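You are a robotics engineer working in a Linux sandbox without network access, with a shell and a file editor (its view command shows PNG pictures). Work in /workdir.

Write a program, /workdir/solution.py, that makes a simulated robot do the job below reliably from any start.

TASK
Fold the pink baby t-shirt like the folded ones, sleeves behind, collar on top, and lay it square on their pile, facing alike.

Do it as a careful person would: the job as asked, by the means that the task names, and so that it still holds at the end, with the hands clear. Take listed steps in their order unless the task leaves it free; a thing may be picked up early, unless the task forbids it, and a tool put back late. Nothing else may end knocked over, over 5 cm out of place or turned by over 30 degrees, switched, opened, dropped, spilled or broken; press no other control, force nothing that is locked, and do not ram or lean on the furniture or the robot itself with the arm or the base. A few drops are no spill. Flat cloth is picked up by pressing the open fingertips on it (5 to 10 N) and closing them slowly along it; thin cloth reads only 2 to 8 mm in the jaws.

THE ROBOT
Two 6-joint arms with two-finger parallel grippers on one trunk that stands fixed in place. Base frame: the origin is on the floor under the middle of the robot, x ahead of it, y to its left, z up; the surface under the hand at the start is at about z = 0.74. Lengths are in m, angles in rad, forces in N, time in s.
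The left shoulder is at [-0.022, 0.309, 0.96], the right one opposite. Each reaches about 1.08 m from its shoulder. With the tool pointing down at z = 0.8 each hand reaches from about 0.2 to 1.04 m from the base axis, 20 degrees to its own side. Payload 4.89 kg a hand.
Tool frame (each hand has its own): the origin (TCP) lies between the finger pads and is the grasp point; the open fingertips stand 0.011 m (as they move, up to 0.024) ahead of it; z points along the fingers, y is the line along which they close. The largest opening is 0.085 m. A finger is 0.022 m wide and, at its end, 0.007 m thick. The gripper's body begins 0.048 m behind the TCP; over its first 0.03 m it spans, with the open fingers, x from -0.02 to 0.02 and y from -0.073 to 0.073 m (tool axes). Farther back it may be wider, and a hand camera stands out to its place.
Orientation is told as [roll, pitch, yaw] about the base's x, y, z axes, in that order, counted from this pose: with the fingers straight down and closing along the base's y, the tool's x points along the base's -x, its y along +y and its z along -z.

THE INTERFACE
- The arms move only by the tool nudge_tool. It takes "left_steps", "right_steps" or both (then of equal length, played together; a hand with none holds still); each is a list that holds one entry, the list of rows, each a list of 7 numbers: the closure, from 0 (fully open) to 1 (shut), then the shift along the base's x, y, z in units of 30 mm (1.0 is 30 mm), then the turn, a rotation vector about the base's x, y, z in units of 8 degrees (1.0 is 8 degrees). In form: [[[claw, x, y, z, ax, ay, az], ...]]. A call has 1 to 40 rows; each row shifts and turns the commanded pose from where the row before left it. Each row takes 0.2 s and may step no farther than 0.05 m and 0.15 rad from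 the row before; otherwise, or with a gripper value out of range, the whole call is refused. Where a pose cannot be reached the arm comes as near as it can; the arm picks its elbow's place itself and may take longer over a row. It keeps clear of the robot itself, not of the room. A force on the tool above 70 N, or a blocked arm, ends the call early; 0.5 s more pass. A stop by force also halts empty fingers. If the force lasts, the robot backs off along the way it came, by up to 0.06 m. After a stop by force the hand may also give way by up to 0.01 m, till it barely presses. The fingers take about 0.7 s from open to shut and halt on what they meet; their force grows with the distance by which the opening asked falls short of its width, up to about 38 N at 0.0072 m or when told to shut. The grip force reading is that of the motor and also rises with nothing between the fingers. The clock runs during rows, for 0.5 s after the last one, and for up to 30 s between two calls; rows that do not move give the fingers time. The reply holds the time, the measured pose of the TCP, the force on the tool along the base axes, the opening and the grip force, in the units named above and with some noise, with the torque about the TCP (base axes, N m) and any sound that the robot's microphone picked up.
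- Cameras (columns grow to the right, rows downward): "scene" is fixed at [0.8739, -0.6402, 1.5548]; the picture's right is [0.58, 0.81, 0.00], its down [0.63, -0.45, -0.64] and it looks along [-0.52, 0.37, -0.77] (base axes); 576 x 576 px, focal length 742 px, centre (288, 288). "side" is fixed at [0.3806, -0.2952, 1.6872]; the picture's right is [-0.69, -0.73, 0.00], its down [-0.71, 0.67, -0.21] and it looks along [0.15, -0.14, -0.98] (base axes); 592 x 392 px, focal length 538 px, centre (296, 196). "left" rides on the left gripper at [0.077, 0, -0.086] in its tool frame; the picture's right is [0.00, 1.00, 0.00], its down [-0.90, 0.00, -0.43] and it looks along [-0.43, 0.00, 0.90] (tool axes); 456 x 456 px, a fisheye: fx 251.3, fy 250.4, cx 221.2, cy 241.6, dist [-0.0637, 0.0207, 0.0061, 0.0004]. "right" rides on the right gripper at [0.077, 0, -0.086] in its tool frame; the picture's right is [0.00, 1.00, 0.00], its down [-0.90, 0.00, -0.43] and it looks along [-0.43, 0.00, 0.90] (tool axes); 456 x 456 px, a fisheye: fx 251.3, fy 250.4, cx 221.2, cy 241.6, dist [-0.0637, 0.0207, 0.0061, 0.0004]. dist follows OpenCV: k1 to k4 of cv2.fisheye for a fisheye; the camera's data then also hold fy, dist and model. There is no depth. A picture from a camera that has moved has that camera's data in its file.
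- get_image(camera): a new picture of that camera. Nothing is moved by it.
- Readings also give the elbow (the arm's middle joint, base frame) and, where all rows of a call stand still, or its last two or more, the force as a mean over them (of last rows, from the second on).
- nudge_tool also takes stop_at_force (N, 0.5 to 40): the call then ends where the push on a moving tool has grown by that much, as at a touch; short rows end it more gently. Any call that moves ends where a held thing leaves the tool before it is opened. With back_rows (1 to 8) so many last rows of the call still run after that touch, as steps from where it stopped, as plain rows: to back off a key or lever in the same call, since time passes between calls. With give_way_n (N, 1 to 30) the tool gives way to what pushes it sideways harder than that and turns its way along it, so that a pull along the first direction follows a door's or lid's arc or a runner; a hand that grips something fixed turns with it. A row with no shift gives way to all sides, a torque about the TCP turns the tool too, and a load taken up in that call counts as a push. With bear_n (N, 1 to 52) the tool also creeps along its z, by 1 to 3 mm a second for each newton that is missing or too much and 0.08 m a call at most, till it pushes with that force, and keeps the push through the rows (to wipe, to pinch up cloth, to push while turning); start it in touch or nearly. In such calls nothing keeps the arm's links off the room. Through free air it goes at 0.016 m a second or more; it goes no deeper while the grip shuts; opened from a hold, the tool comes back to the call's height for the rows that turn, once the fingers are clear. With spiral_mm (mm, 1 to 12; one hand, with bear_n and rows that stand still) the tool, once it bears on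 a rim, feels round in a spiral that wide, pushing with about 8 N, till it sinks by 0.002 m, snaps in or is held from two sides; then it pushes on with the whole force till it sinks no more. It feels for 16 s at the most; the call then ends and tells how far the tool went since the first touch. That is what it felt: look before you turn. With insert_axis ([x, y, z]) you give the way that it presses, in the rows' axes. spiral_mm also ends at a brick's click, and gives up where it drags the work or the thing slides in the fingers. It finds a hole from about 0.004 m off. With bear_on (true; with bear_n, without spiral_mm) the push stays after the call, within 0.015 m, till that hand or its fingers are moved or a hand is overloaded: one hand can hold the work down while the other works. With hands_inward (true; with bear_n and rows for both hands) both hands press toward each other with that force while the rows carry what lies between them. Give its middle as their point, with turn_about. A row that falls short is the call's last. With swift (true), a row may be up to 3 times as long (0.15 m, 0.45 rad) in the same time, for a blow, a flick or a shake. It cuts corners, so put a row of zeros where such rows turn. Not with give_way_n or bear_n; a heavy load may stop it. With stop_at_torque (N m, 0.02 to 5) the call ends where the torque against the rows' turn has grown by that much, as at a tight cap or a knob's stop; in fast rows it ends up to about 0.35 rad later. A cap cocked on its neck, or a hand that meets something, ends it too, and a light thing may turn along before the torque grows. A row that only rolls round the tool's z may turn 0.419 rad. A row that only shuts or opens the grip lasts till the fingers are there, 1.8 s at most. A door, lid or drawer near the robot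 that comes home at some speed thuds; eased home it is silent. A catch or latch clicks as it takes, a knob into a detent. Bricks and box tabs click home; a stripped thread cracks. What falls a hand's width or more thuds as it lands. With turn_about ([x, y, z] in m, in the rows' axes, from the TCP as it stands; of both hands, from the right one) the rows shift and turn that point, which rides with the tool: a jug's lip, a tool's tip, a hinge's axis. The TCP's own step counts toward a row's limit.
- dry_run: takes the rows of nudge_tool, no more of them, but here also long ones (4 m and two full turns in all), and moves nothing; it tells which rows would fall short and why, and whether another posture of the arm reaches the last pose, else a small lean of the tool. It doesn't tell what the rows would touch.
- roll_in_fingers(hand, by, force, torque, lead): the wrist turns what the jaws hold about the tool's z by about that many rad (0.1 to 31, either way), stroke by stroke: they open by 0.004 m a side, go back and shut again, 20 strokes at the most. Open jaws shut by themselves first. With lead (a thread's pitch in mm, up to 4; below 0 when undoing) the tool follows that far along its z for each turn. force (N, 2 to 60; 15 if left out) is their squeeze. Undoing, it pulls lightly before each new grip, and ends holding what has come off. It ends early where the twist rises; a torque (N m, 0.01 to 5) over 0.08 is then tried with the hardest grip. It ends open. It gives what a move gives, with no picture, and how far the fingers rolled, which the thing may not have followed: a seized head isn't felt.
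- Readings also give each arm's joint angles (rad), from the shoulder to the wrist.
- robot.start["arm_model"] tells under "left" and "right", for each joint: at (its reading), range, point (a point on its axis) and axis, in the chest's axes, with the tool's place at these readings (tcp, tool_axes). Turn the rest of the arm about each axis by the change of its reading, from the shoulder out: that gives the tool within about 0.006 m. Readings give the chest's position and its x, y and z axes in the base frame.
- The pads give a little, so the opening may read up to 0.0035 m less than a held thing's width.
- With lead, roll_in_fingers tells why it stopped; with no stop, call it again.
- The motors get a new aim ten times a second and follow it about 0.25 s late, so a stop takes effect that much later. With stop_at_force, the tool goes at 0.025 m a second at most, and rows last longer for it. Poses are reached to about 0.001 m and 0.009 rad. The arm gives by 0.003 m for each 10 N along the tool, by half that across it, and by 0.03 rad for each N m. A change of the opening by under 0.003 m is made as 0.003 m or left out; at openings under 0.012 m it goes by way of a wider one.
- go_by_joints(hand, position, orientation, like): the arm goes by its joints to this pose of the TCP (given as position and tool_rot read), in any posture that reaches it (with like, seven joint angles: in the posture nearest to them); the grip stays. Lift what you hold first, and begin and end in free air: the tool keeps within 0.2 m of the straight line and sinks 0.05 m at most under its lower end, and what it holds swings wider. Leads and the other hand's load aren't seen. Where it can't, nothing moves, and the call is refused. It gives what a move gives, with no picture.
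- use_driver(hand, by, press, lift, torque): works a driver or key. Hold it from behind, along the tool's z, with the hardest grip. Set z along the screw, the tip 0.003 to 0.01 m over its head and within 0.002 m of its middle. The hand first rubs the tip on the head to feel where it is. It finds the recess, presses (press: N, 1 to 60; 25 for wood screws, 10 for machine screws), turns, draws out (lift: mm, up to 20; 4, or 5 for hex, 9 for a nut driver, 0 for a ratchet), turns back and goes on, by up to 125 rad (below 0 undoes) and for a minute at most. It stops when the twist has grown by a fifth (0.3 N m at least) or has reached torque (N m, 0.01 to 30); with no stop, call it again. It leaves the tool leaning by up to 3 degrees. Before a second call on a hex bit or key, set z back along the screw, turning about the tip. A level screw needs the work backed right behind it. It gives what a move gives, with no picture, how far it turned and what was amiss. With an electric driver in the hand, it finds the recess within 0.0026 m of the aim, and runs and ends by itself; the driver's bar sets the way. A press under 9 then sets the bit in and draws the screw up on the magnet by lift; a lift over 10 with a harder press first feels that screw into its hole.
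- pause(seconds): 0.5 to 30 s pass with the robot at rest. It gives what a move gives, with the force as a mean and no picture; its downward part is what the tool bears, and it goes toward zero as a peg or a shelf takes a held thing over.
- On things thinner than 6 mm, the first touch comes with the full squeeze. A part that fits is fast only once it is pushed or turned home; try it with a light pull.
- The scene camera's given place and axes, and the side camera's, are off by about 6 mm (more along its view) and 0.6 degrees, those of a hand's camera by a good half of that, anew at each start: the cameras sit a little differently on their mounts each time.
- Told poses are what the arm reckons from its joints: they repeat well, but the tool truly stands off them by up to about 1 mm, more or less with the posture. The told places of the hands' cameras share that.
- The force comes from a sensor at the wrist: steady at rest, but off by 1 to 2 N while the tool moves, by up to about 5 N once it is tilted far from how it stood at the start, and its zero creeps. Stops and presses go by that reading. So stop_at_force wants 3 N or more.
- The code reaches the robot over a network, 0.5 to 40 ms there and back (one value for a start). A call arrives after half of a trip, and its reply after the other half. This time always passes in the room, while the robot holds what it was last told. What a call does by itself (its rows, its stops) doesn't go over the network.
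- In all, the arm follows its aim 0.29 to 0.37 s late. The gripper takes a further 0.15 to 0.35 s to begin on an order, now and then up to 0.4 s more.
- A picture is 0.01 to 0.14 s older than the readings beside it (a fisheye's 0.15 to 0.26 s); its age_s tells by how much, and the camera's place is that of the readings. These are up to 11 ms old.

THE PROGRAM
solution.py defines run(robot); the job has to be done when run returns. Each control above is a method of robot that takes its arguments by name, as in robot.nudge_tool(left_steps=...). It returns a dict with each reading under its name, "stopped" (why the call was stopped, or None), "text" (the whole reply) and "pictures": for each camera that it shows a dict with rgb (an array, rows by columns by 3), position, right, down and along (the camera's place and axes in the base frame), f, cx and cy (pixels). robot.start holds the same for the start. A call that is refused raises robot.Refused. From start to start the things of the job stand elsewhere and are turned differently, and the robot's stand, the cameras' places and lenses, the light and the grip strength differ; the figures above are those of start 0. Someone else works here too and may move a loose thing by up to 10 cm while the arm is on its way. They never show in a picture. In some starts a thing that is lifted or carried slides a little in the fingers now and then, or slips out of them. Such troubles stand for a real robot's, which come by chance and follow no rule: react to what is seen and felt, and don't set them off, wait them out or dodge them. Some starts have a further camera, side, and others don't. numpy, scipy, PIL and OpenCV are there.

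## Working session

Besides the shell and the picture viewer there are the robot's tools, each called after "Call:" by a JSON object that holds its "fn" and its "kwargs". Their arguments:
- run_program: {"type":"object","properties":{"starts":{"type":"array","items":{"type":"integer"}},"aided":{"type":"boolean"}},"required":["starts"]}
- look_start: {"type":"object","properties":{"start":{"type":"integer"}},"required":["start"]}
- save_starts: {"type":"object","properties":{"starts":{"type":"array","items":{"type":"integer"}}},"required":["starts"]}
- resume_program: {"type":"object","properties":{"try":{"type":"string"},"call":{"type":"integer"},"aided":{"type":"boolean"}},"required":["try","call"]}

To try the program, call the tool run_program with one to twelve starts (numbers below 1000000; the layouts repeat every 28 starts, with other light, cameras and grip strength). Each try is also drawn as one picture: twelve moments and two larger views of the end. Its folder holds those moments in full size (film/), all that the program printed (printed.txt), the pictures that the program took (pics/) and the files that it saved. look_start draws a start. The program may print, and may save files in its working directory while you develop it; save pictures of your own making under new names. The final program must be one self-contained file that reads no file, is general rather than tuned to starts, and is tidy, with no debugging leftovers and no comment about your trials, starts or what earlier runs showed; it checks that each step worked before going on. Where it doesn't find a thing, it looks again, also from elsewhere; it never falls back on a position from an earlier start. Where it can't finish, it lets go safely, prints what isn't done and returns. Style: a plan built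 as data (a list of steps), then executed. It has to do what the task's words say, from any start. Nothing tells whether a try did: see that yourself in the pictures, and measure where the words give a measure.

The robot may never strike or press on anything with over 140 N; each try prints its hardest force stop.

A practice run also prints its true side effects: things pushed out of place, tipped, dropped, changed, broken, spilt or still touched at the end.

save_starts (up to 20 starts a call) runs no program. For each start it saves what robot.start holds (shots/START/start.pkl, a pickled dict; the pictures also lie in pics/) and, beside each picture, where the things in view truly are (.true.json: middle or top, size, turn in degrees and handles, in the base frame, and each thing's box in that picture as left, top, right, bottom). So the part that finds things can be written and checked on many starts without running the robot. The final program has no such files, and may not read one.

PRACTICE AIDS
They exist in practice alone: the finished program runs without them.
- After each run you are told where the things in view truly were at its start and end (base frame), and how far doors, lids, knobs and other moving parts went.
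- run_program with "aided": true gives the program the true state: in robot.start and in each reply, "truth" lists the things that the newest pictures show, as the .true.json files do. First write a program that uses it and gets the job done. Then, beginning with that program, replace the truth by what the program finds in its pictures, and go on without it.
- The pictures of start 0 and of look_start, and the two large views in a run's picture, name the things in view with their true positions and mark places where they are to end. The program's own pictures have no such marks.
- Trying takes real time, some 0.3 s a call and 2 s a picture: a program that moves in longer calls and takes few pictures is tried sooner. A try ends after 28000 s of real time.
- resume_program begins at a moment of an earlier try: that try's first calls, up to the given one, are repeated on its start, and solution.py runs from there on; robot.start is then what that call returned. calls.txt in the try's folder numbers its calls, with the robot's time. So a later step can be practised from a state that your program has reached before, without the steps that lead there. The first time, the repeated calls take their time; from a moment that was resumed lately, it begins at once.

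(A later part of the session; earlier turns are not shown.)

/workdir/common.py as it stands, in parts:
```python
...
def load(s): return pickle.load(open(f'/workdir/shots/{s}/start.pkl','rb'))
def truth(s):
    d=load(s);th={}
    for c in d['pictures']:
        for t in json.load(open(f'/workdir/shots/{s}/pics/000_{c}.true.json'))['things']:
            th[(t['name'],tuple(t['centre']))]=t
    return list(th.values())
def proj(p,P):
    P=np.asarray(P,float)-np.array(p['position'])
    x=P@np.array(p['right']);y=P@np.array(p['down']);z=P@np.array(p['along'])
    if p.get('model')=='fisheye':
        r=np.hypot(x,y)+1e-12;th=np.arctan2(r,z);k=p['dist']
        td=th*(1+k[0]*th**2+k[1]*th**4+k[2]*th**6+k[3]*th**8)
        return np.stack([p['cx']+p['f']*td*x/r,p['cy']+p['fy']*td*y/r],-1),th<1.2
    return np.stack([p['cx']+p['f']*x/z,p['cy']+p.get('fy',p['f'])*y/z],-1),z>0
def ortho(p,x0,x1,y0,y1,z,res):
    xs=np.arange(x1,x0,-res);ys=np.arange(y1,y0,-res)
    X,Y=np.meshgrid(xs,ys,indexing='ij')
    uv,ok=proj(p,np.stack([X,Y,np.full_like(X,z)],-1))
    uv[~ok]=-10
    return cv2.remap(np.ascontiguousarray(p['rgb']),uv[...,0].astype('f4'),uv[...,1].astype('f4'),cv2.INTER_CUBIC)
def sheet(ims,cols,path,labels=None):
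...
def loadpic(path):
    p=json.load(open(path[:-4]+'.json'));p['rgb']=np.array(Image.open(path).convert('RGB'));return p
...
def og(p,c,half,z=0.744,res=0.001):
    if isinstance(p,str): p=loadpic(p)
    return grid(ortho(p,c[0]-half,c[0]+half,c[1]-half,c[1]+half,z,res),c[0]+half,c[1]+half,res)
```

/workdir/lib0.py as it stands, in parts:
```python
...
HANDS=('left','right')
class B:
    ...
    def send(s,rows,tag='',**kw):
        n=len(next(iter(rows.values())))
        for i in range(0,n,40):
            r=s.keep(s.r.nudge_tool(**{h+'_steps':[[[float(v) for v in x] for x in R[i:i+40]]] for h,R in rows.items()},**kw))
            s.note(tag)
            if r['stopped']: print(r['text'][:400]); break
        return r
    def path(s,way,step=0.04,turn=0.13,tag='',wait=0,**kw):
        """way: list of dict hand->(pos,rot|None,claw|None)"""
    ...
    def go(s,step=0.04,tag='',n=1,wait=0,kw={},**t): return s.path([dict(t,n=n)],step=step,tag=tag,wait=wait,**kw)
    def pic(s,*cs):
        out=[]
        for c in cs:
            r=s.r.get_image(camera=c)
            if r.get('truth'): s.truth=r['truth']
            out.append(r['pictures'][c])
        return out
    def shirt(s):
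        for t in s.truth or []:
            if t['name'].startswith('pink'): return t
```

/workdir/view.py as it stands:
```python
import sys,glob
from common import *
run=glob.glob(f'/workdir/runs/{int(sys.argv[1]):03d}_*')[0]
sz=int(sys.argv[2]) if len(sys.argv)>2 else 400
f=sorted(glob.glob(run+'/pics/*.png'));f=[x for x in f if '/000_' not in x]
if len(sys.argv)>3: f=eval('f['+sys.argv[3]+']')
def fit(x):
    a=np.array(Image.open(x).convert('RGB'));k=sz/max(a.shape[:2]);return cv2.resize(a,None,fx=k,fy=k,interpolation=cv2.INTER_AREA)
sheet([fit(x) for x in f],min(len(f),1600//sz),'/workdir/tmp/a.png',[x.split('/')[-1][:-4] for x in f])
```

Call:
{"fn": "resume_program", "kwargs": {"try": "007_start9", "call": 24, "aided": true}}

```text
start 9: the program ran to its end; ended at 101 s after 22 calls; force stops 0; side effects: none; picture: runs/008_start9/film.png
truly, at the start (base frame, m): pink baby t-shirt middle [0.643, -0.044, 0.76], its own corners (two of the hem, then the upper outer ends) [[0.583, -0.09, 0.741], [0.638, -0.121, 0.744], [0.699, -0.141, 0.741], [0.566, 0.027, 0.743]], the middle of its top edge [0.674, -0.053, 0.741], 28% lying open; folded baby t-shirt middle [0.739, 0.24, 0.79], turned -67.0 degrees; folded baby t-shirt middle [0.743, 0.237, 0.77], turned -66.0 degrees; folded baby t-shirt middle [0.746, 0.246, 0.75], turned -68.0 degrees; red tape gun middle [0.639, 0.514, 0.769], turned 10.0 degrees
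truly, at the end (base frame, m): pink baby t-shirt middle [0.664, -0.145, 0.749], its own corners (two of the hem, then the upper outer ends) [[0.779, 0.007, 0.747], [0.815, -0.238, 0.747], [0.646, -0.225, 0.741], [0.595, -0.121, 0.752]], the middle of its top edge [0.511, -0.153, 0.742], 58% lying open; folded baby t-shirt middle [0.739, 0.24, 0.79], turned -67.0 degrees; folded baby t-shirt middle [0.743, 0.237, 0.77], turned -66.0 degrees; folded baby t-shirt middle [0.746, 0.246, 0.75], turned -68.0 degrees; red tape gun middle [0.639, 0.514, 0.769], turned 10.0 degrees
2, 0.059] F[0.2, 0.7, 3.8] o=0.026 g=0.0 None
 t=67.0 wall=103 | l [0.5003, 0.3002, 1.0007] [-0.002, -0.002, 0.002] F[0.3, 0.0, -0.8] o=0.0424 g=0.0 | r [0.6791, -0.1208, 0.949] [0.0, 0.298, 0.002] F[0.1, 0.3, -0.6] o=0.026 g=0.0 None
 t=69.5 wall=110 | l [0.5002, 0.3003, 1.0007] [-0.002, -0.002, 0.002] F[0.0, 0.0, -0.8] o=0.0424 g=0.0 | r [0.799, -0.0058, 0.7672] [0.003, 0.004, 0.066] F[-0.2, -0.2, 1.3] o=0.032 g=0.1 None
 t=76.8 wall=175 | l [0.5001, 0.3003, 1.0007] [-0.002, -0.002, 0.002] F[-0.1, 0.1, -0.7] o=0.0424 g=0.1 | r [0.8, -0.0064, 0.7672] [0.0, -0.002, 0.066] F[-0.5, -0.5, 6.1] o=0.0 g=20.6 None
 t=79.5 wall=188 | l [0.5003, 0.3003, 1.0007] [-0.002, -0.002, 0.002] F[0.0, -0.1, -0.8] o=0.0424 g=0.0 | r [0.805, -0.1035, 0.7714] [0.005, 0.006, 0.057] F[0.1, -0.2, 0.3] o=0.0 g=20.8 None
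 t=81.5 wall=196 | l [0.5002, 0.3004, 1.0007] [-0.002, -0.002, 0.002] F[0.1, 0.0, -0.6] o=0.0424 g=0.3 | r [0.805, -0.1035, 0.7713] [0.003, 0.006, 0.057] F[0.1, -0.5, 0.7] o=0.026 g=0.1 None
 t=83.6 wall=199 | l [0.5003, 0.3003, 1.0006] [-0.002, -0.002, 0.002] F[-0.1, 0.0, -0.9] o=0.0424 g=0.0 | r [0.6796, -0.1202, 0.95] [0.0, 0.295, 0.002] F[0.5, 0.1, -0.2] o=0.026 g=0.0 None
 t=86.1 wall=208 | l [0.5003, 0.3003, 1.0007] [-0.002, -0.002, 0.002] F[-0.2, 0.2, -1.0] o=0.0424 g=0.1 | r [0.5882, 0.0046, 0.7671] [-0.002, 0.006, 0.057] F[-0.2, -0.1, 2.7] o=0.032 g=0.1 None
 t=93.2 wall=277 | l [0.5002, 0.3003, 1.0007] [-0.002, -0.002, 0.002] F[0.1, 0.0, -1.1] o=0.0424 g=0.0 | r [0.5891, 0.0047, 0.7674] [0.0, 0.002, 0.058] F[-1.0, -1.1, 5.4] o=0.0072 g=4.0 None
 t=96.8 wall=293 | l [0.5002, 0.3003, 1.0007] [-0.002, -0.002, 0.002] F[0.0, 0.1, -0.9] o=0.0424 g=0.0 | r [0.5978, -0.1496, 0.7704] [0.436, 0.002, 0.059] F[0.2, -0.1, 2.3] o=0.0044 g=41.5 None
 t=99.1 wall=306 | l [0.5002, 0.3003, 1.0007] [-0.002, -0.002, 0.002] F[0.2, 0.1, -1.0] o=0.0424 g=0.0 | r [0.5975, -0.1504, 0.7705] [0.436, 0.0, 0.059] F[-0.2, -0.3, 2.9] o=0.0252 g=0.2 None
 t=101.2 wall=326 | l [0.5003, 0.3007, 1.0006] [-0.002, -0.002, 0.002] F[0.2, 0.4, -0.4] o=0.0424 g=0.1 | r [0.6792, -0.1191, 0.9487] [0.007, 0.3, 0.004] F[0.1, 0.5, -0.4] o=0.0252 g=0.1 None
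{'name': 'pink baby t-shirt', 'centre': [0.664, -0.145, 0.749], 'corners': [[0.497, -0.107, 0.742], [0.546, -0.235, 0.759], [0.83, -0.215, 0.742], [0.779, 0.007, 0.747]], 'top_z': 0.785, 'own_corners': [[0.779, 0.007, 0.747], [0.815, -0.238, 0.747], [0.646, -0.225, 0.741], [0.595, -0.121, 0.752]], 'lies_open': 0.58, 'neck': [0.511, -0.153, 0.742]}
```

```bash
cd /workdir; python3 view.py 8 400 -7:; tail -3 runs/008*/calls.txt
```

```text
44 101.2 s nudge_tool
45 101.2 s get_image
46 101.3 s get_image
```

View /workdir/tmp/a.png

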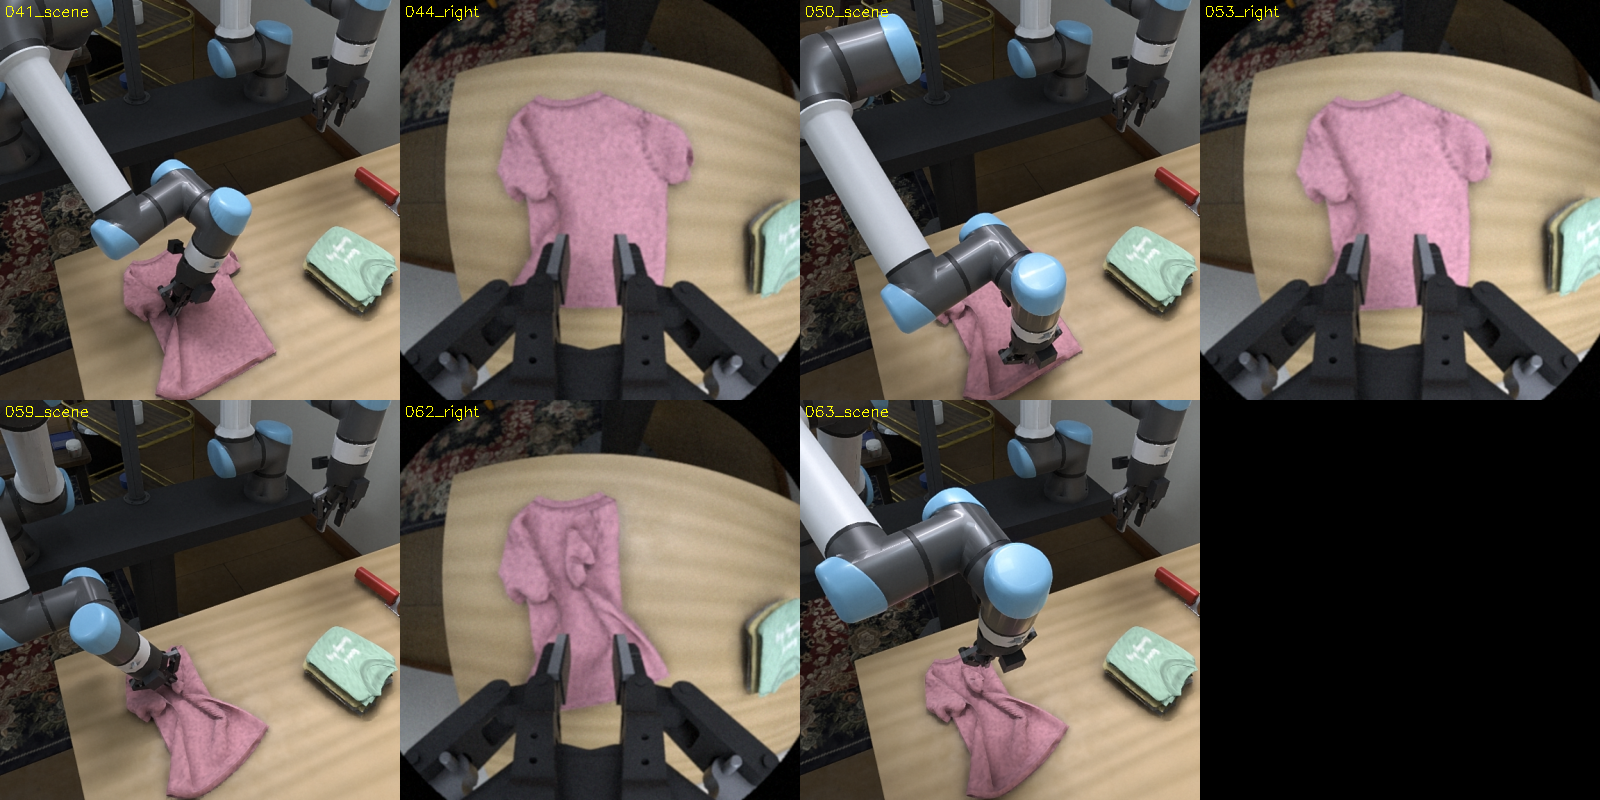

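```bash
cd /workdir; sed -n 1,4p runs/008*/printed.txt | cut -c1-30,110-260; python3 -c "
from common import *
sheet([og('runs/008_start9/pics/%s.png'%f,(.72,-.1),.17,res=.0009) for f in ['044_right','053_right','050_scene']],3,'tmp/a.png')"
cat lib0.py > solution.py; cat >> solution.py <<'E'
def run(robot):
    b=B(robot); D=np.radians
    O=np.array([.837,-.131]);a=np.array([-.998,-.061]);n=np.array([-.061,.998]);yaw=.061
    def P(s,t,h): return np.array([*(O+a*s+n*t),0.764+h])
    def both(t,h,c=None,**k): return dict(right=(P(0.02,t,h),yaw,c),left=(P(0.303,t,h),yaw,c),**k)
    def pinch(t):
        b.path([both(t,0.08,0.6),both(t,0.003,step=0.025)])
        b.send({h:[[c,0,0,-0.002,0,0,0] for c in (.6,.6,.6,.7,.8,.9,1,1,1,1)] for h in HANDS},bear_n=7); b.claw=dict(left=1,right=1)
    def look():
        b.path([dict(left=([0.45,0.15,1.0],0.0,0),right=([0.70,-0.17,0.97],[0,0.3,0],0))]); b.pic('right')
    b.go(left=([0.52,-0.1,0.95],),right=([0.8,-0.2,0.95],))
    pinch(-0.078)
    b.path([both(-0.06,0.06),both(0.07,0.23)],wait=2);b.pic('scene')
    b.path([both(0.07,0.19),both(-0.08,0.035),both(-0.12,0.006)],step=0.025);b.pic('scene')
    b.go(left=(None,None,.65),right=(None,None,.65),n=1)
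    b.path([both(-0.125,0.08)]); look(); b.pic('scene'); print(b.shirt())
E
```

```text
 t=56.9 wall=5 | l [0.5003, 0.6748, -0.2686, 0.7672] [0.002, 0.005, 0.054] F[-0.2, -0.2, 0.8] o=0.0324 g=0.0 None
 t=59.6 wall=30 | l [0.5002, 0.6753, -0.2681, 0.7669] [0.002, 0.003, 0.056] F[0.0, 1.2, 5.0] o=0.002 g=41.7 None
 t=62.7 wall=66 | l [0.5003, 0.6682, -0.1602, 0.7701] [-0.441, 0.0, 0.059] F[0.1, 0.0, 1.2] o=0.002 g=41.1 None
 t=64.9 wall=89 | l [0.5002, 06684, -0.16, 0.7706] [-0.441, -0.002, 0.059] F[0.2, 0.7, 3.8] o=0.026 g=0.0 None
```

View /workdir/tmp/a.png

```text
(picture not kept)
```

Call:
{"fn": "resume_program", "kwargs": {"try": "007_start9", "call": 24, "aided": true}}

```text
start 9: the program ran to its end; ended at 77 s after 12 calls; force stops 0; side effects: none; picture: runs/009_start9/film.png
truly, at the start (base frame, m): pink baby t-shirt middle [0.643, -0.044, 0.76], its own corners (two of the hem, then the upper outer ends) [[0.583, -0.09, 0.741], [0.638, -0.121, 0.744], [0.699, -0.141, 0.741], [0.566, 0.027, 0.743]], the middle of its top edge [0.674, -0.053, 0.741], 28% lying open; folded baby t-shirt middle [0.739, 0.24, 0.79], turned -67.0 degrees; folded baby t-shirt middle [0.743, 0.237, 0.77], turned -66.0 degrees; folded baby t-shirt middle [0.746, 0.246, 0.75], turned -68.0 degrees; red tape gun middle [0.639, 0.514, 0.769], turned 10.0 degrees
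truly, at the end (base frame, m): pink baby t-shirt middle [0.667, -0.174, 0.746], its own corners (two of the hem, then the upper outer ends) [[0.836, -0.059, 0.747], [0.842, -0.22, 0.742], [0.58, -0.179, 0.741], [0.589, -0.002, 0.747]], the middle of its top edge [0.514, -0.204, 0.742], 76% lying open; folded baby t-shirt middle [0.739, 0.24, 0.79], turned -67.0 degrees; folded baby t-shirt middle [0.743, 0.237, 0.77], turned -66.0 degrees; folded baby t-shirt middle [0.746, 0.246, 0.75], turned -68.0 degrees
 t=58.3 wall=3 | l [0.52, -0.099, 0.95] [-0.002, -0.002, 0.002] F[-0.3, -0.1, -0.5] o=0.0424 g=0.0 | r [0.8002, -0.2005, 0.9503] [0.002, 0.295, 0.005] F[-0.1, 0.4, -0.7] o=0.0852 g=0.0 None
 t=60.9 wall=8 | l [0.5395, -0.2279, 0.7673] [0.005, 0.002, 0.061] F[-0.2, 0.0, -0.1] o=0.0332 g=0.0 | r [0.8218, -0.2097, 0.7671] [-0.002, 0.004, 0.054] F[-0.1, 0.4, 0.8] o=0.034 g=0.3 None
 t=64.8 wall=42 | l [0.5399, -0.2279, 0.7652] [0.0, -0.005, 0.063] F[1.0, 0.7, 6.6] o=0.0028 g=41.8 | r [0.8223, -0.2096, 0.7674] [-0.005, 0.0, 0.056] F[-2.3, -0.2, 7.6] o=0.0036 g=32.5 None
 t=67.5 wall=62 | l [0.5306, -0.079, 0.9895] [0.005, 0.007, 0.054] F[-0.3, -0.5, -0.9] o=0.0028 g=41.6 | r [0.812, -0.0624, 0.9899] [0.005, 0.001, 0.063] F[-0.1, -1.0, -0.3] o=0.0032 g=32.2 None
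 t=70.8 wall=90 | l [0.5412, -0.2691, 0.7708] [0.0, -0.002, 0.063] F[-0.2, 0.1, -0.2] o=0.0028 g=40.8 | r [0.8238, -0.2526, 0.7706] [-0.005, -0.002, 0.063] F[-0.4, 0.6, 1.3] o=0.0036 g=32.7 None
 t=72.4 wall=101 | l [0.5413, -0.2689, 0.7703] [0.0, -0.002, 0.063] F[0.0, -0.1, -0.4] o=0.03 g=0.0 | r [0.8246, -0.2516, 0.7702] [-0.002, 0.006, 0.063] F[-0.3, 0.3, 0.7] o=0.0292 g=0.1 None
 t=73.5 wall=105 | l [0.5424, -0.2742, 0.8442] [0.0, -0.002, 0.063] F[-0.4, 0.0, -0.5] o=0.03 g=0.0 | r [0.8244, -0.2573, 0.844] [0.003, -0.005, 0.063] F[-0.2, 0.2, -0.4] o=0.0296 g=0.3 None
 t=76.6 wall=108 | l [0.4494, 0.1502, 1.0] [-0.005, 0.006, -0.002] F[-0.2, -0.3, -0.5] o=0.0852 g=0.0 | r [0.6996, -0.1695, 0.9696] [-0.005, 0.304, -0.002] F[1.1, 0.8, -0.4] o=0.0852 g=0.1 None
{'name': 'pink baby t-shirt', 'centre': [0.667, -0.174, 0.746], 'corners': [[0.58, -0.009, 0.747], [0.53, -0.281, 0.758], [0.848, -0.257, 0.76], [0.836, -0.059, 0.747]], 'top_z': 0.762, 'own_corners': [[0.836, -0.059, 0.747], [0.842, -0.22, 0.742], [0.58, -0.179, 0.741], [0.589, -0.002, 0.747]], 'lies_open': 0.76, 'neck': [0.514, -0.204, 0.742]}
```

```bash
cd /workdir; python3 view.py 9 400 -4:; cp tmp/a.png tmp/b.png; tail -3 runs/009*/calls.txt
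```

```text
34 76.6 s nudge_tool
35 76.6 s get_image
36 76.7 s get_image
```

View /workdir/tmp/b.png

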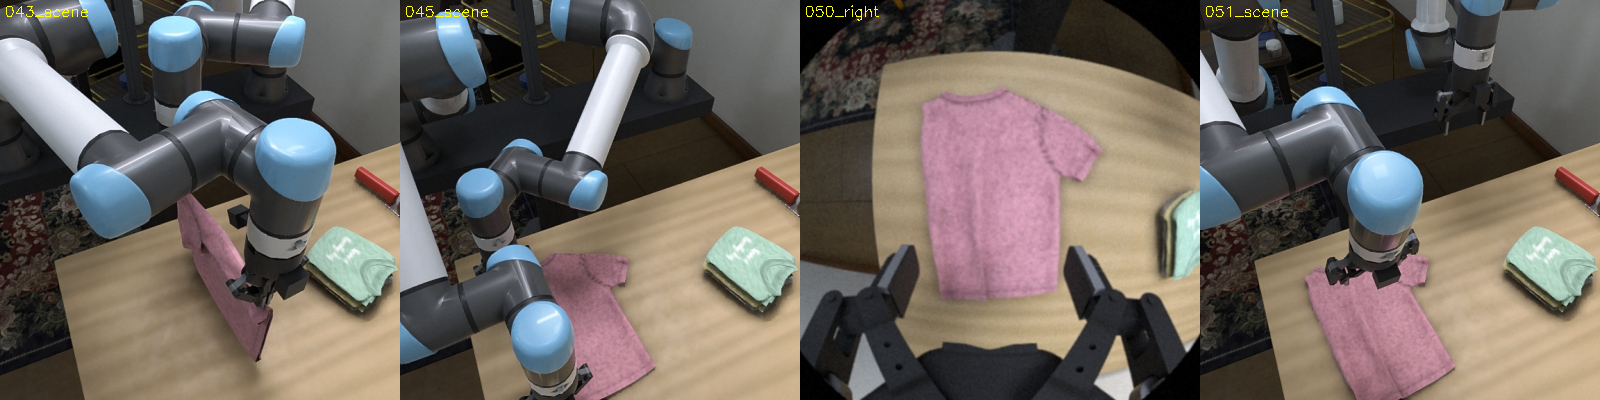

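```bash
cd /workdir; python3 -c "
from common import *
sheet([og('runs/009_start9/pics/%s.png'%f,(.67,-.15),.2,res=.0009) for f in ['050_right']],1,'tmp/a.png')"
```

```text
(no output)
```

View /workdir/tmp/a.png

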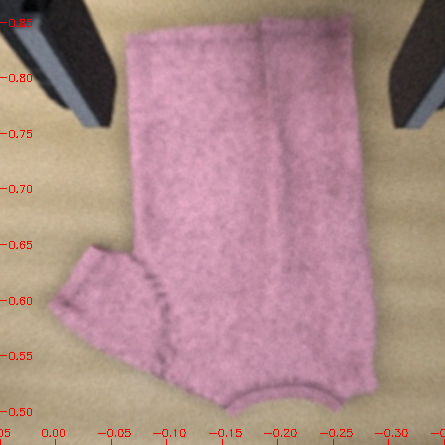

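```bash
cd /workdir; cat lib0.py > solution.py; cat >> solution.py <<'E'
def run(robot):
    b=B(robot); D=np.radians
    F=dict(O=np.array([.846,-.192]),yaw=.045)
    def P(s,t,h):
        y=F['yaw'];a=-np.array([np.cos(y),np.sin(y)]);n=np.array([-np.sin(y),np.cos(y)])
        return np.array([*(F['O']+a*s+n*t),0.764+h])
    def both(t,h,c=None,**k): return dict(right=(P(0.02,t,h),F['yaw'],c),left=(P(0.303,t,h),F['yaw'],c),**k)
    def shut(c0=.6):
        b.send({h:[[c,0,0,-0.002,0,0,0] for c in (c0,c0,c0,.7,.8,.9,1,1,1,1)] for h in HANDS},bear_n=7); b.claw=dict(left=1,right=1)
    def look(p=[0.70,-0.17,0.97]):
        b.path([dict(left=([0.45,0.15,1.0],0.0,0),right=(p,[0,0.3,0],0))]); b.pic('right')
    b.path([dict(left=([0.52,-0.1,0.9],),right=([0.8,-0.12,0.9],)),both(.08,0.06,0.6),both(.08,0.003,step=0.025)])
    shut()
    b.path([both(0.065,0.05),both(0.02,0.11),both(-0.03,0.135)],step=.025,wait=2);b.pic('scene')
    b.path([both(-0.025,0.11),both(0.06,0.025),both(0.085,0.006)],step=0.02)
    b.go(left=(None,None,.65),right=(None,None,.65),n=1)
    b.path([both(0.09,0.08)]); look(); b.pic('scene'); print(b.shirt())
    def cross(s,h,c=None,w=0.06,**k):
        out={}
        for hand,sg in (('left',1),('right',-1)):
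            R=Rot.from_euler('z',F['yaw']-sg*np.pi/2)*Rot.from_euler('y',-D(15))
            out[hand]=(P(s,sg*w+0.002,h-0.024)+R.apply([0,0,0.024])+[0,0,0.003],R,c)
        return dict(out,**k)
    b.path([cross(.168,0.15,.55,w=.1),cross(.168,0.05,.55),cross(.168,0.007,step=.02)])
    shut(.55)
    b.path([cross(.168,.22)],step=.03,wait=2); b.pic('scene','side')
    F.update(O=np.array([.739,.24]),yaw=D(23))
    b.path([cross(.075,.27)],step=.03,wait=3); b.pic('scene')
    b.path([cross(.075,.215),cross(-.06,.085),cross(-.085,.07)],step=.02); b.pic('scene')
    b.go(left=(None,None,.6),right=(None,None,.6),n=1)
    b.path([cross(-.09,.15),dict(left=([0.75,0.24,1.0],[0,0.3,0],0),right=([.6,-.2,1.0],0.0,0))]); b.pic('left','scene'); print(b.shirt())
E
```

```text
(no output)
```

Call:
{"fn": "resume_program", "kwargs": {"try": "009_start9", "call": 34, "aided": true}}

```text
start 9: the program ran to its end; ended at 122 s after 23 calls; force stops 0; side effects: none; picture: runs/010_start9/film.png
truly, at the start (base frame, m): pink baby t-shirt middle [0.643, -0.044, 0.76], its own corners (two of the hem, then the upper outer ends) [[0.583, -0.09, 0.741], [0.638, -0.121, 0.744], [0.699, -0.141, 0.741], [0.566, 0.027, 0.743]], the middle of its top edge [0.674, -0.053, 0.741], 28% lying open; folded baby t-shirt middle [0.739, 0.24, 0.79], turned -67.0 degrees; folded baby t-shirt middle [0.743, 0.237, 0.77], turned -66.0 degrees; folded baby t-shirt middle [0.746, 0.246, 0.75], turned -68.0 degrees; red tape gun middle [0.639, 0.514, 0.769], turned 10.0 degrees
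truly, at the end (base frame, m): pink baby t-shirt middle [0.721, 0.255, 0.812], its own corners (two of the hem, then the upper outer ends) [[0.647, 0.281, 0.795], [0.725, 0.174, 0.802], [0.696, 0.184, 0.801], [0.686, 0.247, 0.811]], the middle of its top edge [0.638, 0.235, 0.779], 33% lying open; folded baby t-shirt middle [0.739, 0.24, 0.79], turned -67.0 degrees; folded baby t-shirt middle [0.743, 0.237, 0.77], turned -66.0 degrees; folded baby t-shirt middle [0.746, 0.246, 0.75], turned -68.0 degrees; red tape gun middle [0.639, 0.514, 0.769], turned 10.0 degrees
[0.002, 0.0, 0.04] F[0.1, -0.2, 0.6] o=0.03 g=0.1 None
 t=93.2 wall=102 | l [0.5391, -0.1157, 0.8439] [-0.005, -0.001, 0.042] F[-0.2, -0.2, -1.0] o=0.0296 g=0.0 | r [0.8218, -0.1035, 0.844] [0.002, 0.0, 0.049] F[-0.7, 0.2, -0.4] o=0.03 g=0.1 None
 t=95.8 wall=105 | l [0.4506, 0.1494, 0.9995] [-0.002, 0.0, 0.002] F[-0.2, -0.6, -0.7] o=0.0852 g=0.0 | r [0.6998, -0.1698, 0.9697] [-0.002, 0.293, -0.001] F[0.1, 0.0, -0.4] o=0.0852 g=0.1 None
{'name': 'pink baby t-shirt', 'centre': [0.667, -0.185, 0.747], 'corners': [[0.499, -0.142, 0.747], [0.53, -0.272, 0.756], [0.848, -0.258, 0.747], [0.843, -0.101, 0.749]], 'top_z': 0.763, 'own_corners': [[0.846, -0.145, 0.742], [0.841, -0.22, 0.741], [0.58, -0.176, 0.741], [0.59, -0.206, 0.745]], 'lies_open': 0.57, 'neck': [0.514, -0.187, 0.742]}
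 t=100.3 wall=112 | l [0.6742, -0.1305, 0.774] [0.009, -0.26, -1.527] F[1.0, -0.1, 0.2] o=0.0384 g=0.0 | r [0.6822, -0.2636, 0.7741] [0.0, -0.258, 1.616] F[-0.1, -0.1, 0.5] o=0.038 g=0.0 None
 t=109.7 wall=178 | l [0.6752, -0.1337, 0.7689] [0.01, -0.262, -1.527] F[0.9, -0.2, 7.8] o=0.0088 g=6.1 | r [0.6823, -0.2613, 0.7685] [0.002, -0.26, 1.616] F[-1.3, -0.8, 7.2] o=0.0036 g=32.2 None
 t=112.4 wall=219 | l [0.6742, -0.1303, 0.9816] [0.0, -0.258, -1.524] F[0.6, -0.4, -1.3] o=0.0052 g=36.9 | r [0.6804, -0.2637, 0.9826] [-0.002, -0.26, 1.616] F[-0.6, -0.2, -0.2] o=0.0036 g=32.5 None
 t=116.6 wall=273 | l [0.6437, 0.2731, 1.0361] [-0.005, -0.267, -1.176] F[0.5, -0.8, -1.2] o=0.0048 g=36.9 | r [0.6943, 0.1514, 1.0359] [0.0, -0.264, 1.967] F[-0.2, 0.2, -0.1] o=0.0036 g=31.6 None
 t=119.1 wall=319 | l [0.718, 0.3049, 0.9038] [-0.002, -0.26, -1.164] F[0.1, -0.4, -0.6] o=0.0048 g=36.8 | r [0.7628, 0.1805, 0.9079] [-0.002, -0.261, 1.973] F[-0.1, 0.0, -0.6] o=0.0036 g=32.4 None
 t=120.7 wall=341 | l [0.718, 0.3048, 0.9039] [0.0, -0.26, -1.164] F[0.1, -0.3, -0.2] o=0.034 g=0.0 | r [0.7626, 0.1805, 0.9081] [-0.002, -0.261, 1.973] F[-0.3, 0.0, -0.3] o=0.0344 g=0.0 None
 t=121.6 wall=344 | l [0.7435, 0.316, 0.9077] [-0.002, -0.26, -1.164] F[0.3, -0.2, -0.7] o=0.034 g=0.0 | r [0.7644, 0.1808, 0.9083] [-0.007, -0.263, 1.972] F[-0.1, -0.4, 0.2] o=0.0344 g=0.0 None
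{'name': 'pink baby t-shirt', 'centre': [0.721, 0.255, 0.812], 'corners': [[0.622, 0.285, 0.772], [0.68, 0.144, 0.811], [0.809, 0.21, 0.824], [0.754, 0.357, 0.827]], 'top_z': 0.858, 'own_corners': [[0.647, 0.281, 0.795], [0.725, 0.174, 0.802], [0.696, 0.184, 0.801], [0.686, 0.247, 0.811]], 'lies_open': 0.33, 'neck': [0.638, 0.235, 0.779]}
```

```bash
cd /workdir; python3 view.py 10 400 -9:; tail -3 runs/010*/calls.txt
```

```text
55 121.6 s nudge_tool
56 121.6 s get_image
57 121.7 s get_image
```

View /workdir/tmp/a.png

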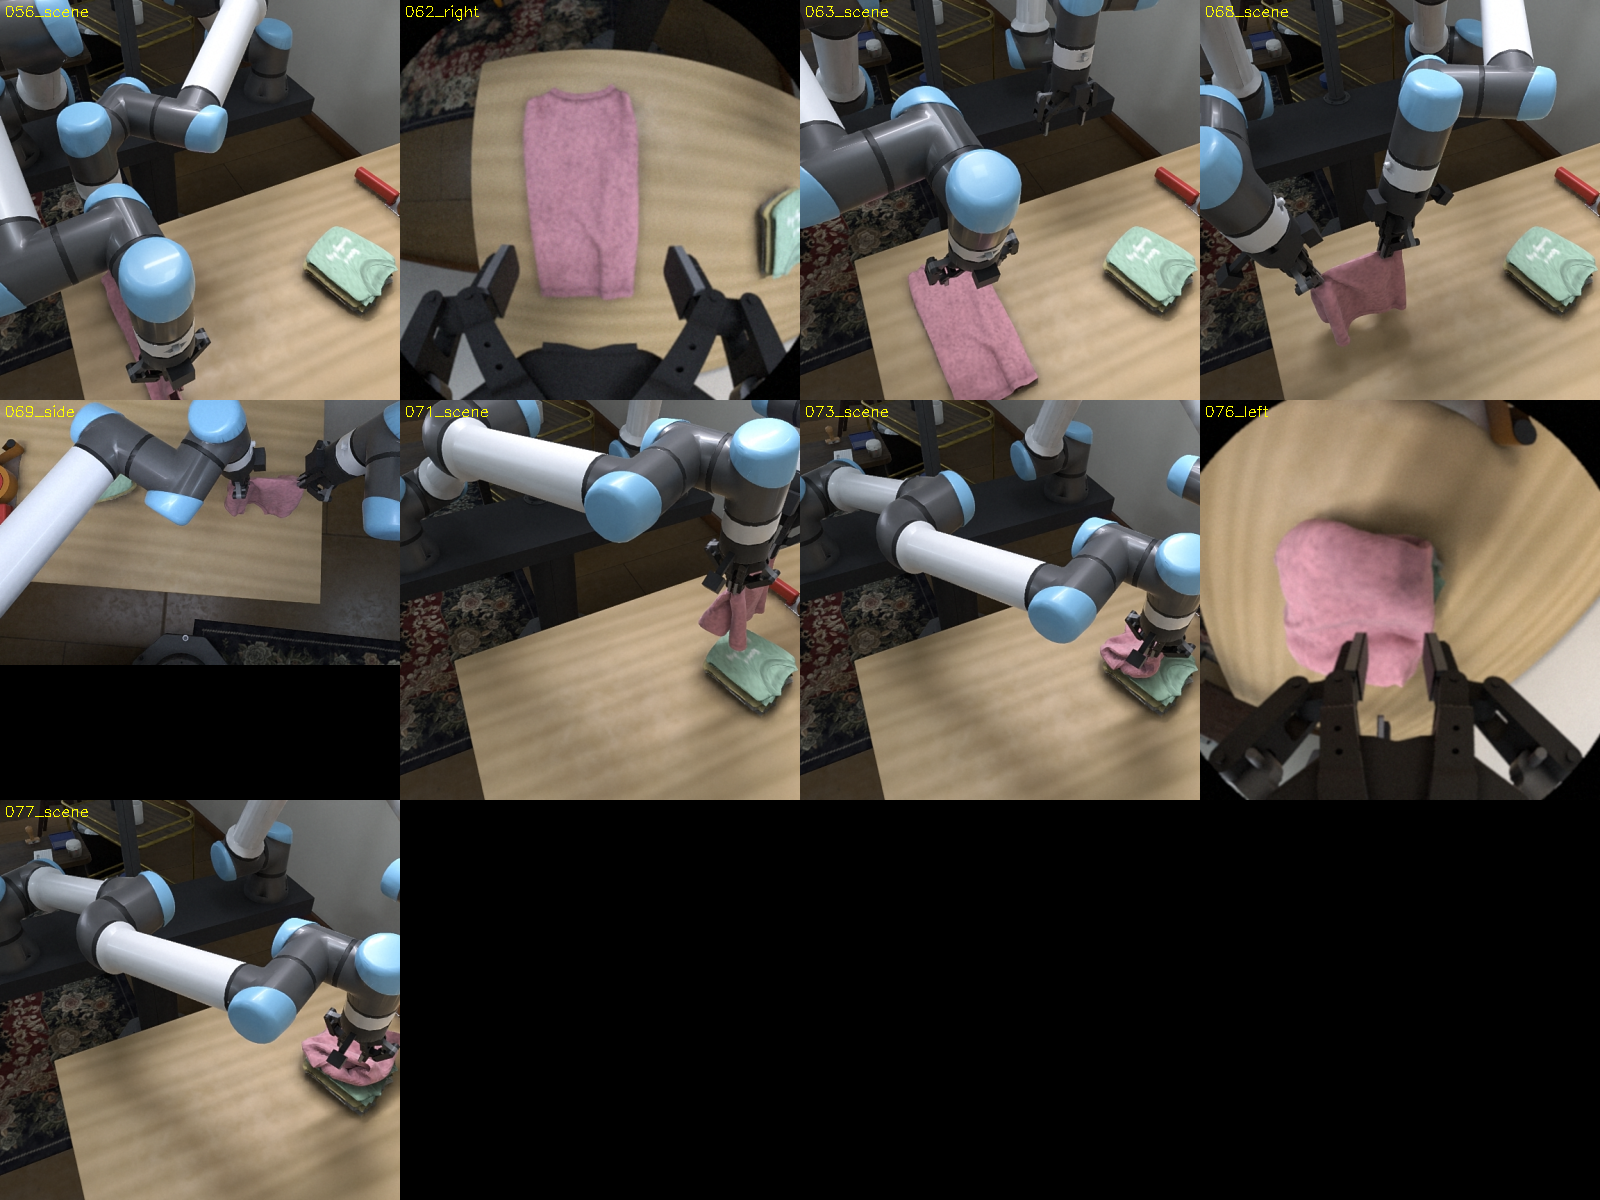

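```bash
cd /workdir; python3 -c "
from common import *
R='runs/010_start9/pics/'
def crop(f,x,y,w,k): return cv2.resize(loadpic(R+f+'.png')['rgb'][y:y+w,x:x+w],None,fx=k,fy=k,interpolation=cv2.INTER_CUBIC)
sheet([og(R+'062_right.png',(.67,-.19),.19,res=.001),crop('068_scene',130,330,190,2),crop('069_side',300,70,190,2),crop('071_scene',386,220,190,2)],4,'tmp/a.png')"
```

```text
(no output)
```

View /workdir/tmp/a.png

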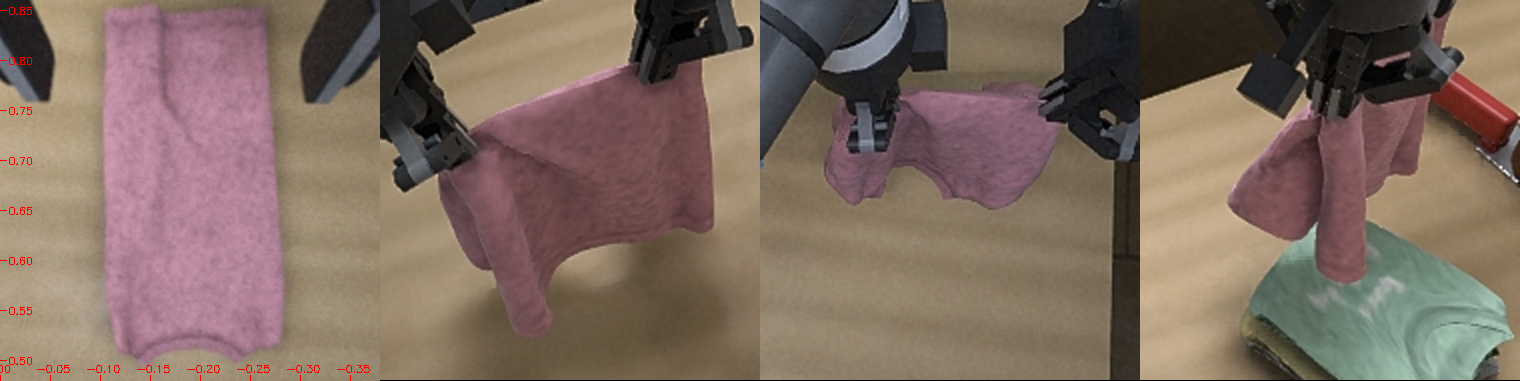

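```bash
cd /workdir; cat > stats.py <<'E'
from common import *
rows={k:[] for k in('pink','table','green')}
for s in range(28):
    d=load(s);T=truth(s)
    pts={'pink':np.array(T[0]['centre'])+[0,0,.03],'table':np.array([T[0]['centre'][0]-.0,T[0]['centre'][1]-.18,.74])}
    g=[t for t in T if t['name'].startswith('folded') and t['centre'][2]>.78]
    if g: pts['green']=np.array(g[0]['centre'])+[0,0.04,.01]
    for c,p in d['pictures'].items():
        line=[]
        for k,q in pts.items():
            uv,ok=proj(p,q);u,v=uv.astype(int)
            if not(5<u<p['rgb'].shape[1]-5 and 5<v<p['rgb'].shape[0]-5):continue
            m=np.median(p['rgb'][v-4:v+5,u-4:u+5].reshape(-1,3),0)+1
            if m.sum()<150: continue
            rows[k].append([np.log(m[0]/m[1]),np.log(m[2]/m[1]),m.mean(),c in('left','right'),s])
for k,r in rows.items():
    r=np.array(r)
    for hand in(1,0):
        print(k,hand,np.round(np.percentile(r[r[:,3]==hand,:3],[0,5,50,95,100],axis=0).T,2).tolist())
E
python3 stats.py; python3 -c "
from common import *
ims=[ortho(load(s)['pictures']['right'],0.2,1.2,-0.9,0.3,.74,.005) for s in range(28)]
sheet(ims,7,'tmp/a.png',list(range(28)))"
```

```text
pink 1 [[0.11, 0.24, 0.31, 0.35, 0.41], [0.0, 0.04, 0.09, 0.17, 0.19], [76.0, 136.87, 173.33, 205.2, 214.33]]
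pink 0 [[0.0, 0.25, 0.31, 0.36, 0.4], [0.0, 0.05, 0.11, 0.17, 0.19], [90.67, 131.17, 163.17, 211.92, 255.67]]
table 1 [[0.04, 0.06, 0.13, 0.18, 0.23], [-0.37, -0.32, -0.26, -0.18, -0.16], [112.33, 120.53, 147.83, 174.8, 185.33]]
table 0 [[0.0, 0.05, 0.11, 0.19, 0.24], [-0.33, -0.31, -0.25, -0.15, -0.09], [104.0, 110.73, 143.67, 180.8, 248.33]]
green 1 [[-0.28, -0.25, -0.17, -0.09, 0.01], [-0.16, -0.15, -0.08, -0.0, 0.01], [93.33, 131.33, 177.0, 235.67, 256.0]]
green 0 [[-0.31, -0.29, -0.19, -0.04, -0.03], [-0.14, -0.14, -0.09, -0.02, -0.0], [89.67, 119.88, 173.83, 238.12, 252.33]]
```

View /workdir/tmp/a.png

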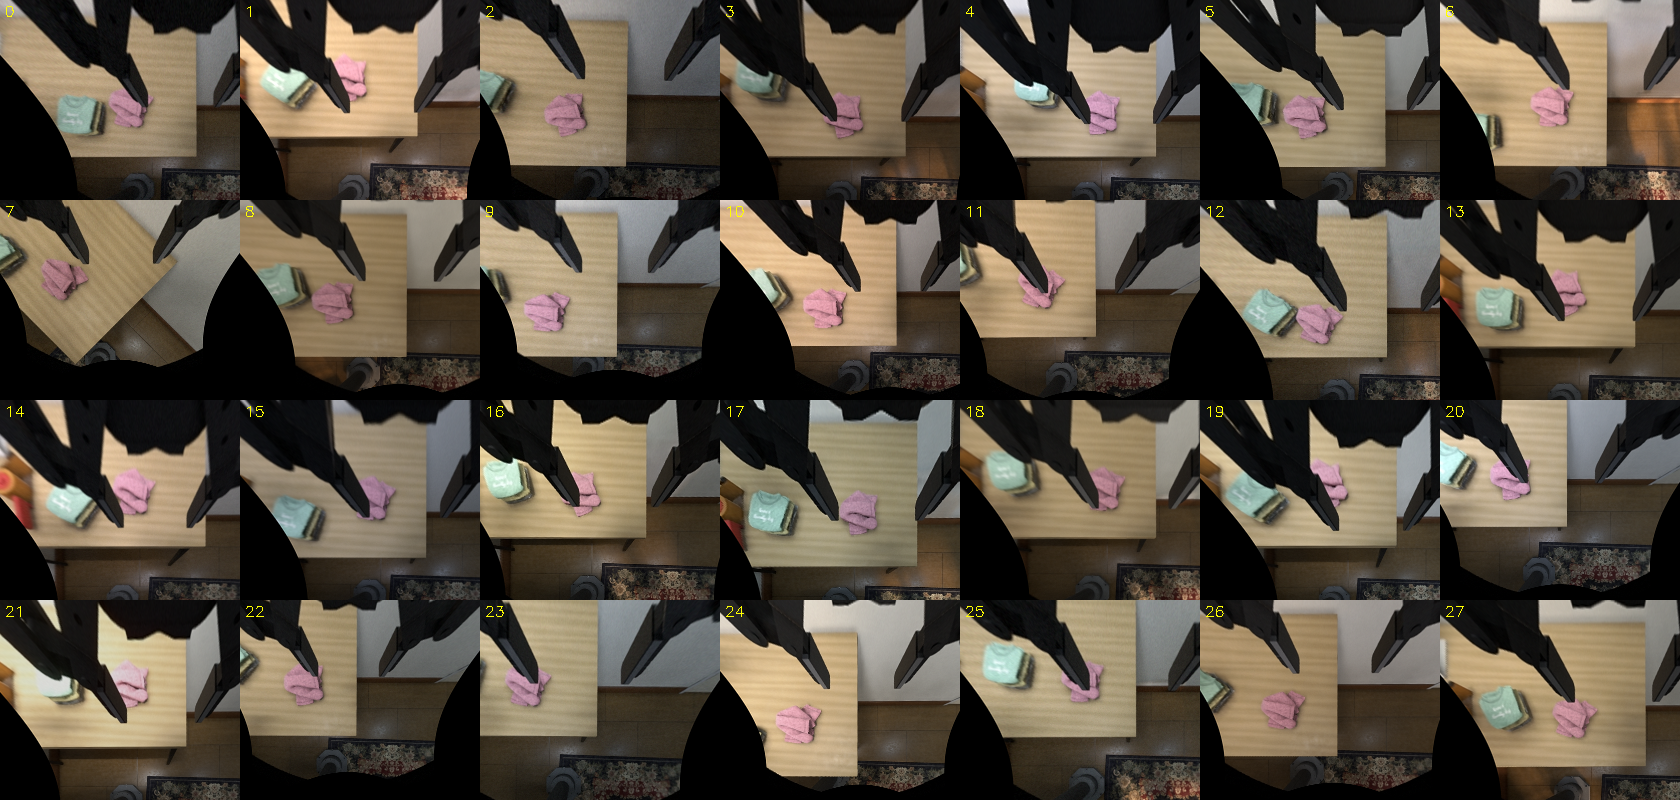

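```bash
cd /workdir; sed -n 40,50p runs/010*/calls.txt; cat lib0.py > solution.py; cat >> solution.py <<'E'
def run(robot):
    b=B(robot); D=np.radians
    F=dict(O=np.array([.846,-.192]),yaw=.045)
    def P(s,t,h):
        y=F['yaw'];a=-np.array([np.cos(y),np.sin(y)]);n=np.array([-np.sin(y),np.cos(y)])
        return np.array([*(F['O']+a*s+n*t),0.764+h])
    def cross(s,h,c=None,w=0.06,**k):
        out={}
        for hand,sg in (('left',1),('right',-1)):
            R=Rot.from_euler('z',F['yaw']-sg*np.pi/2)*Rot.from_euler('y',-D(15))
            out[hand]=(P(s,sg*w+0.002,h-0.024)+R.apply([0,0,0.024])+[0,0,0.003],R,c)
        return dict(out,**k)
    b.path([cross(.168,.16),cross(.03,.03),cross(-.005,.008)],step=.02); b.pic('scene')
    b.go(left=(None,None,.6),right=(None,None,.6),n=1)
    b.path([cross(-.01,.08),dict(left=([0.5,0.24,1.0],0.0,0),right=([.8,-.2,0.95],[0,0.2,0],0))]); b.pic('right','scene','side'); print(b.shirt())
E
```

```text
40 92.2 s nudge_tool
41 93.2 s nudge_tool
42 95.8 s nudge_tool
43 95.8 s get_image
44 95.8 s get_image
45 100.3 s nudge_tool
46 109.7 s nudge_tool
47 112.4 s nudge_tool
48 112.4 s get_image
49 112.4 s get_image
50 116.6 s nudge_tool
```

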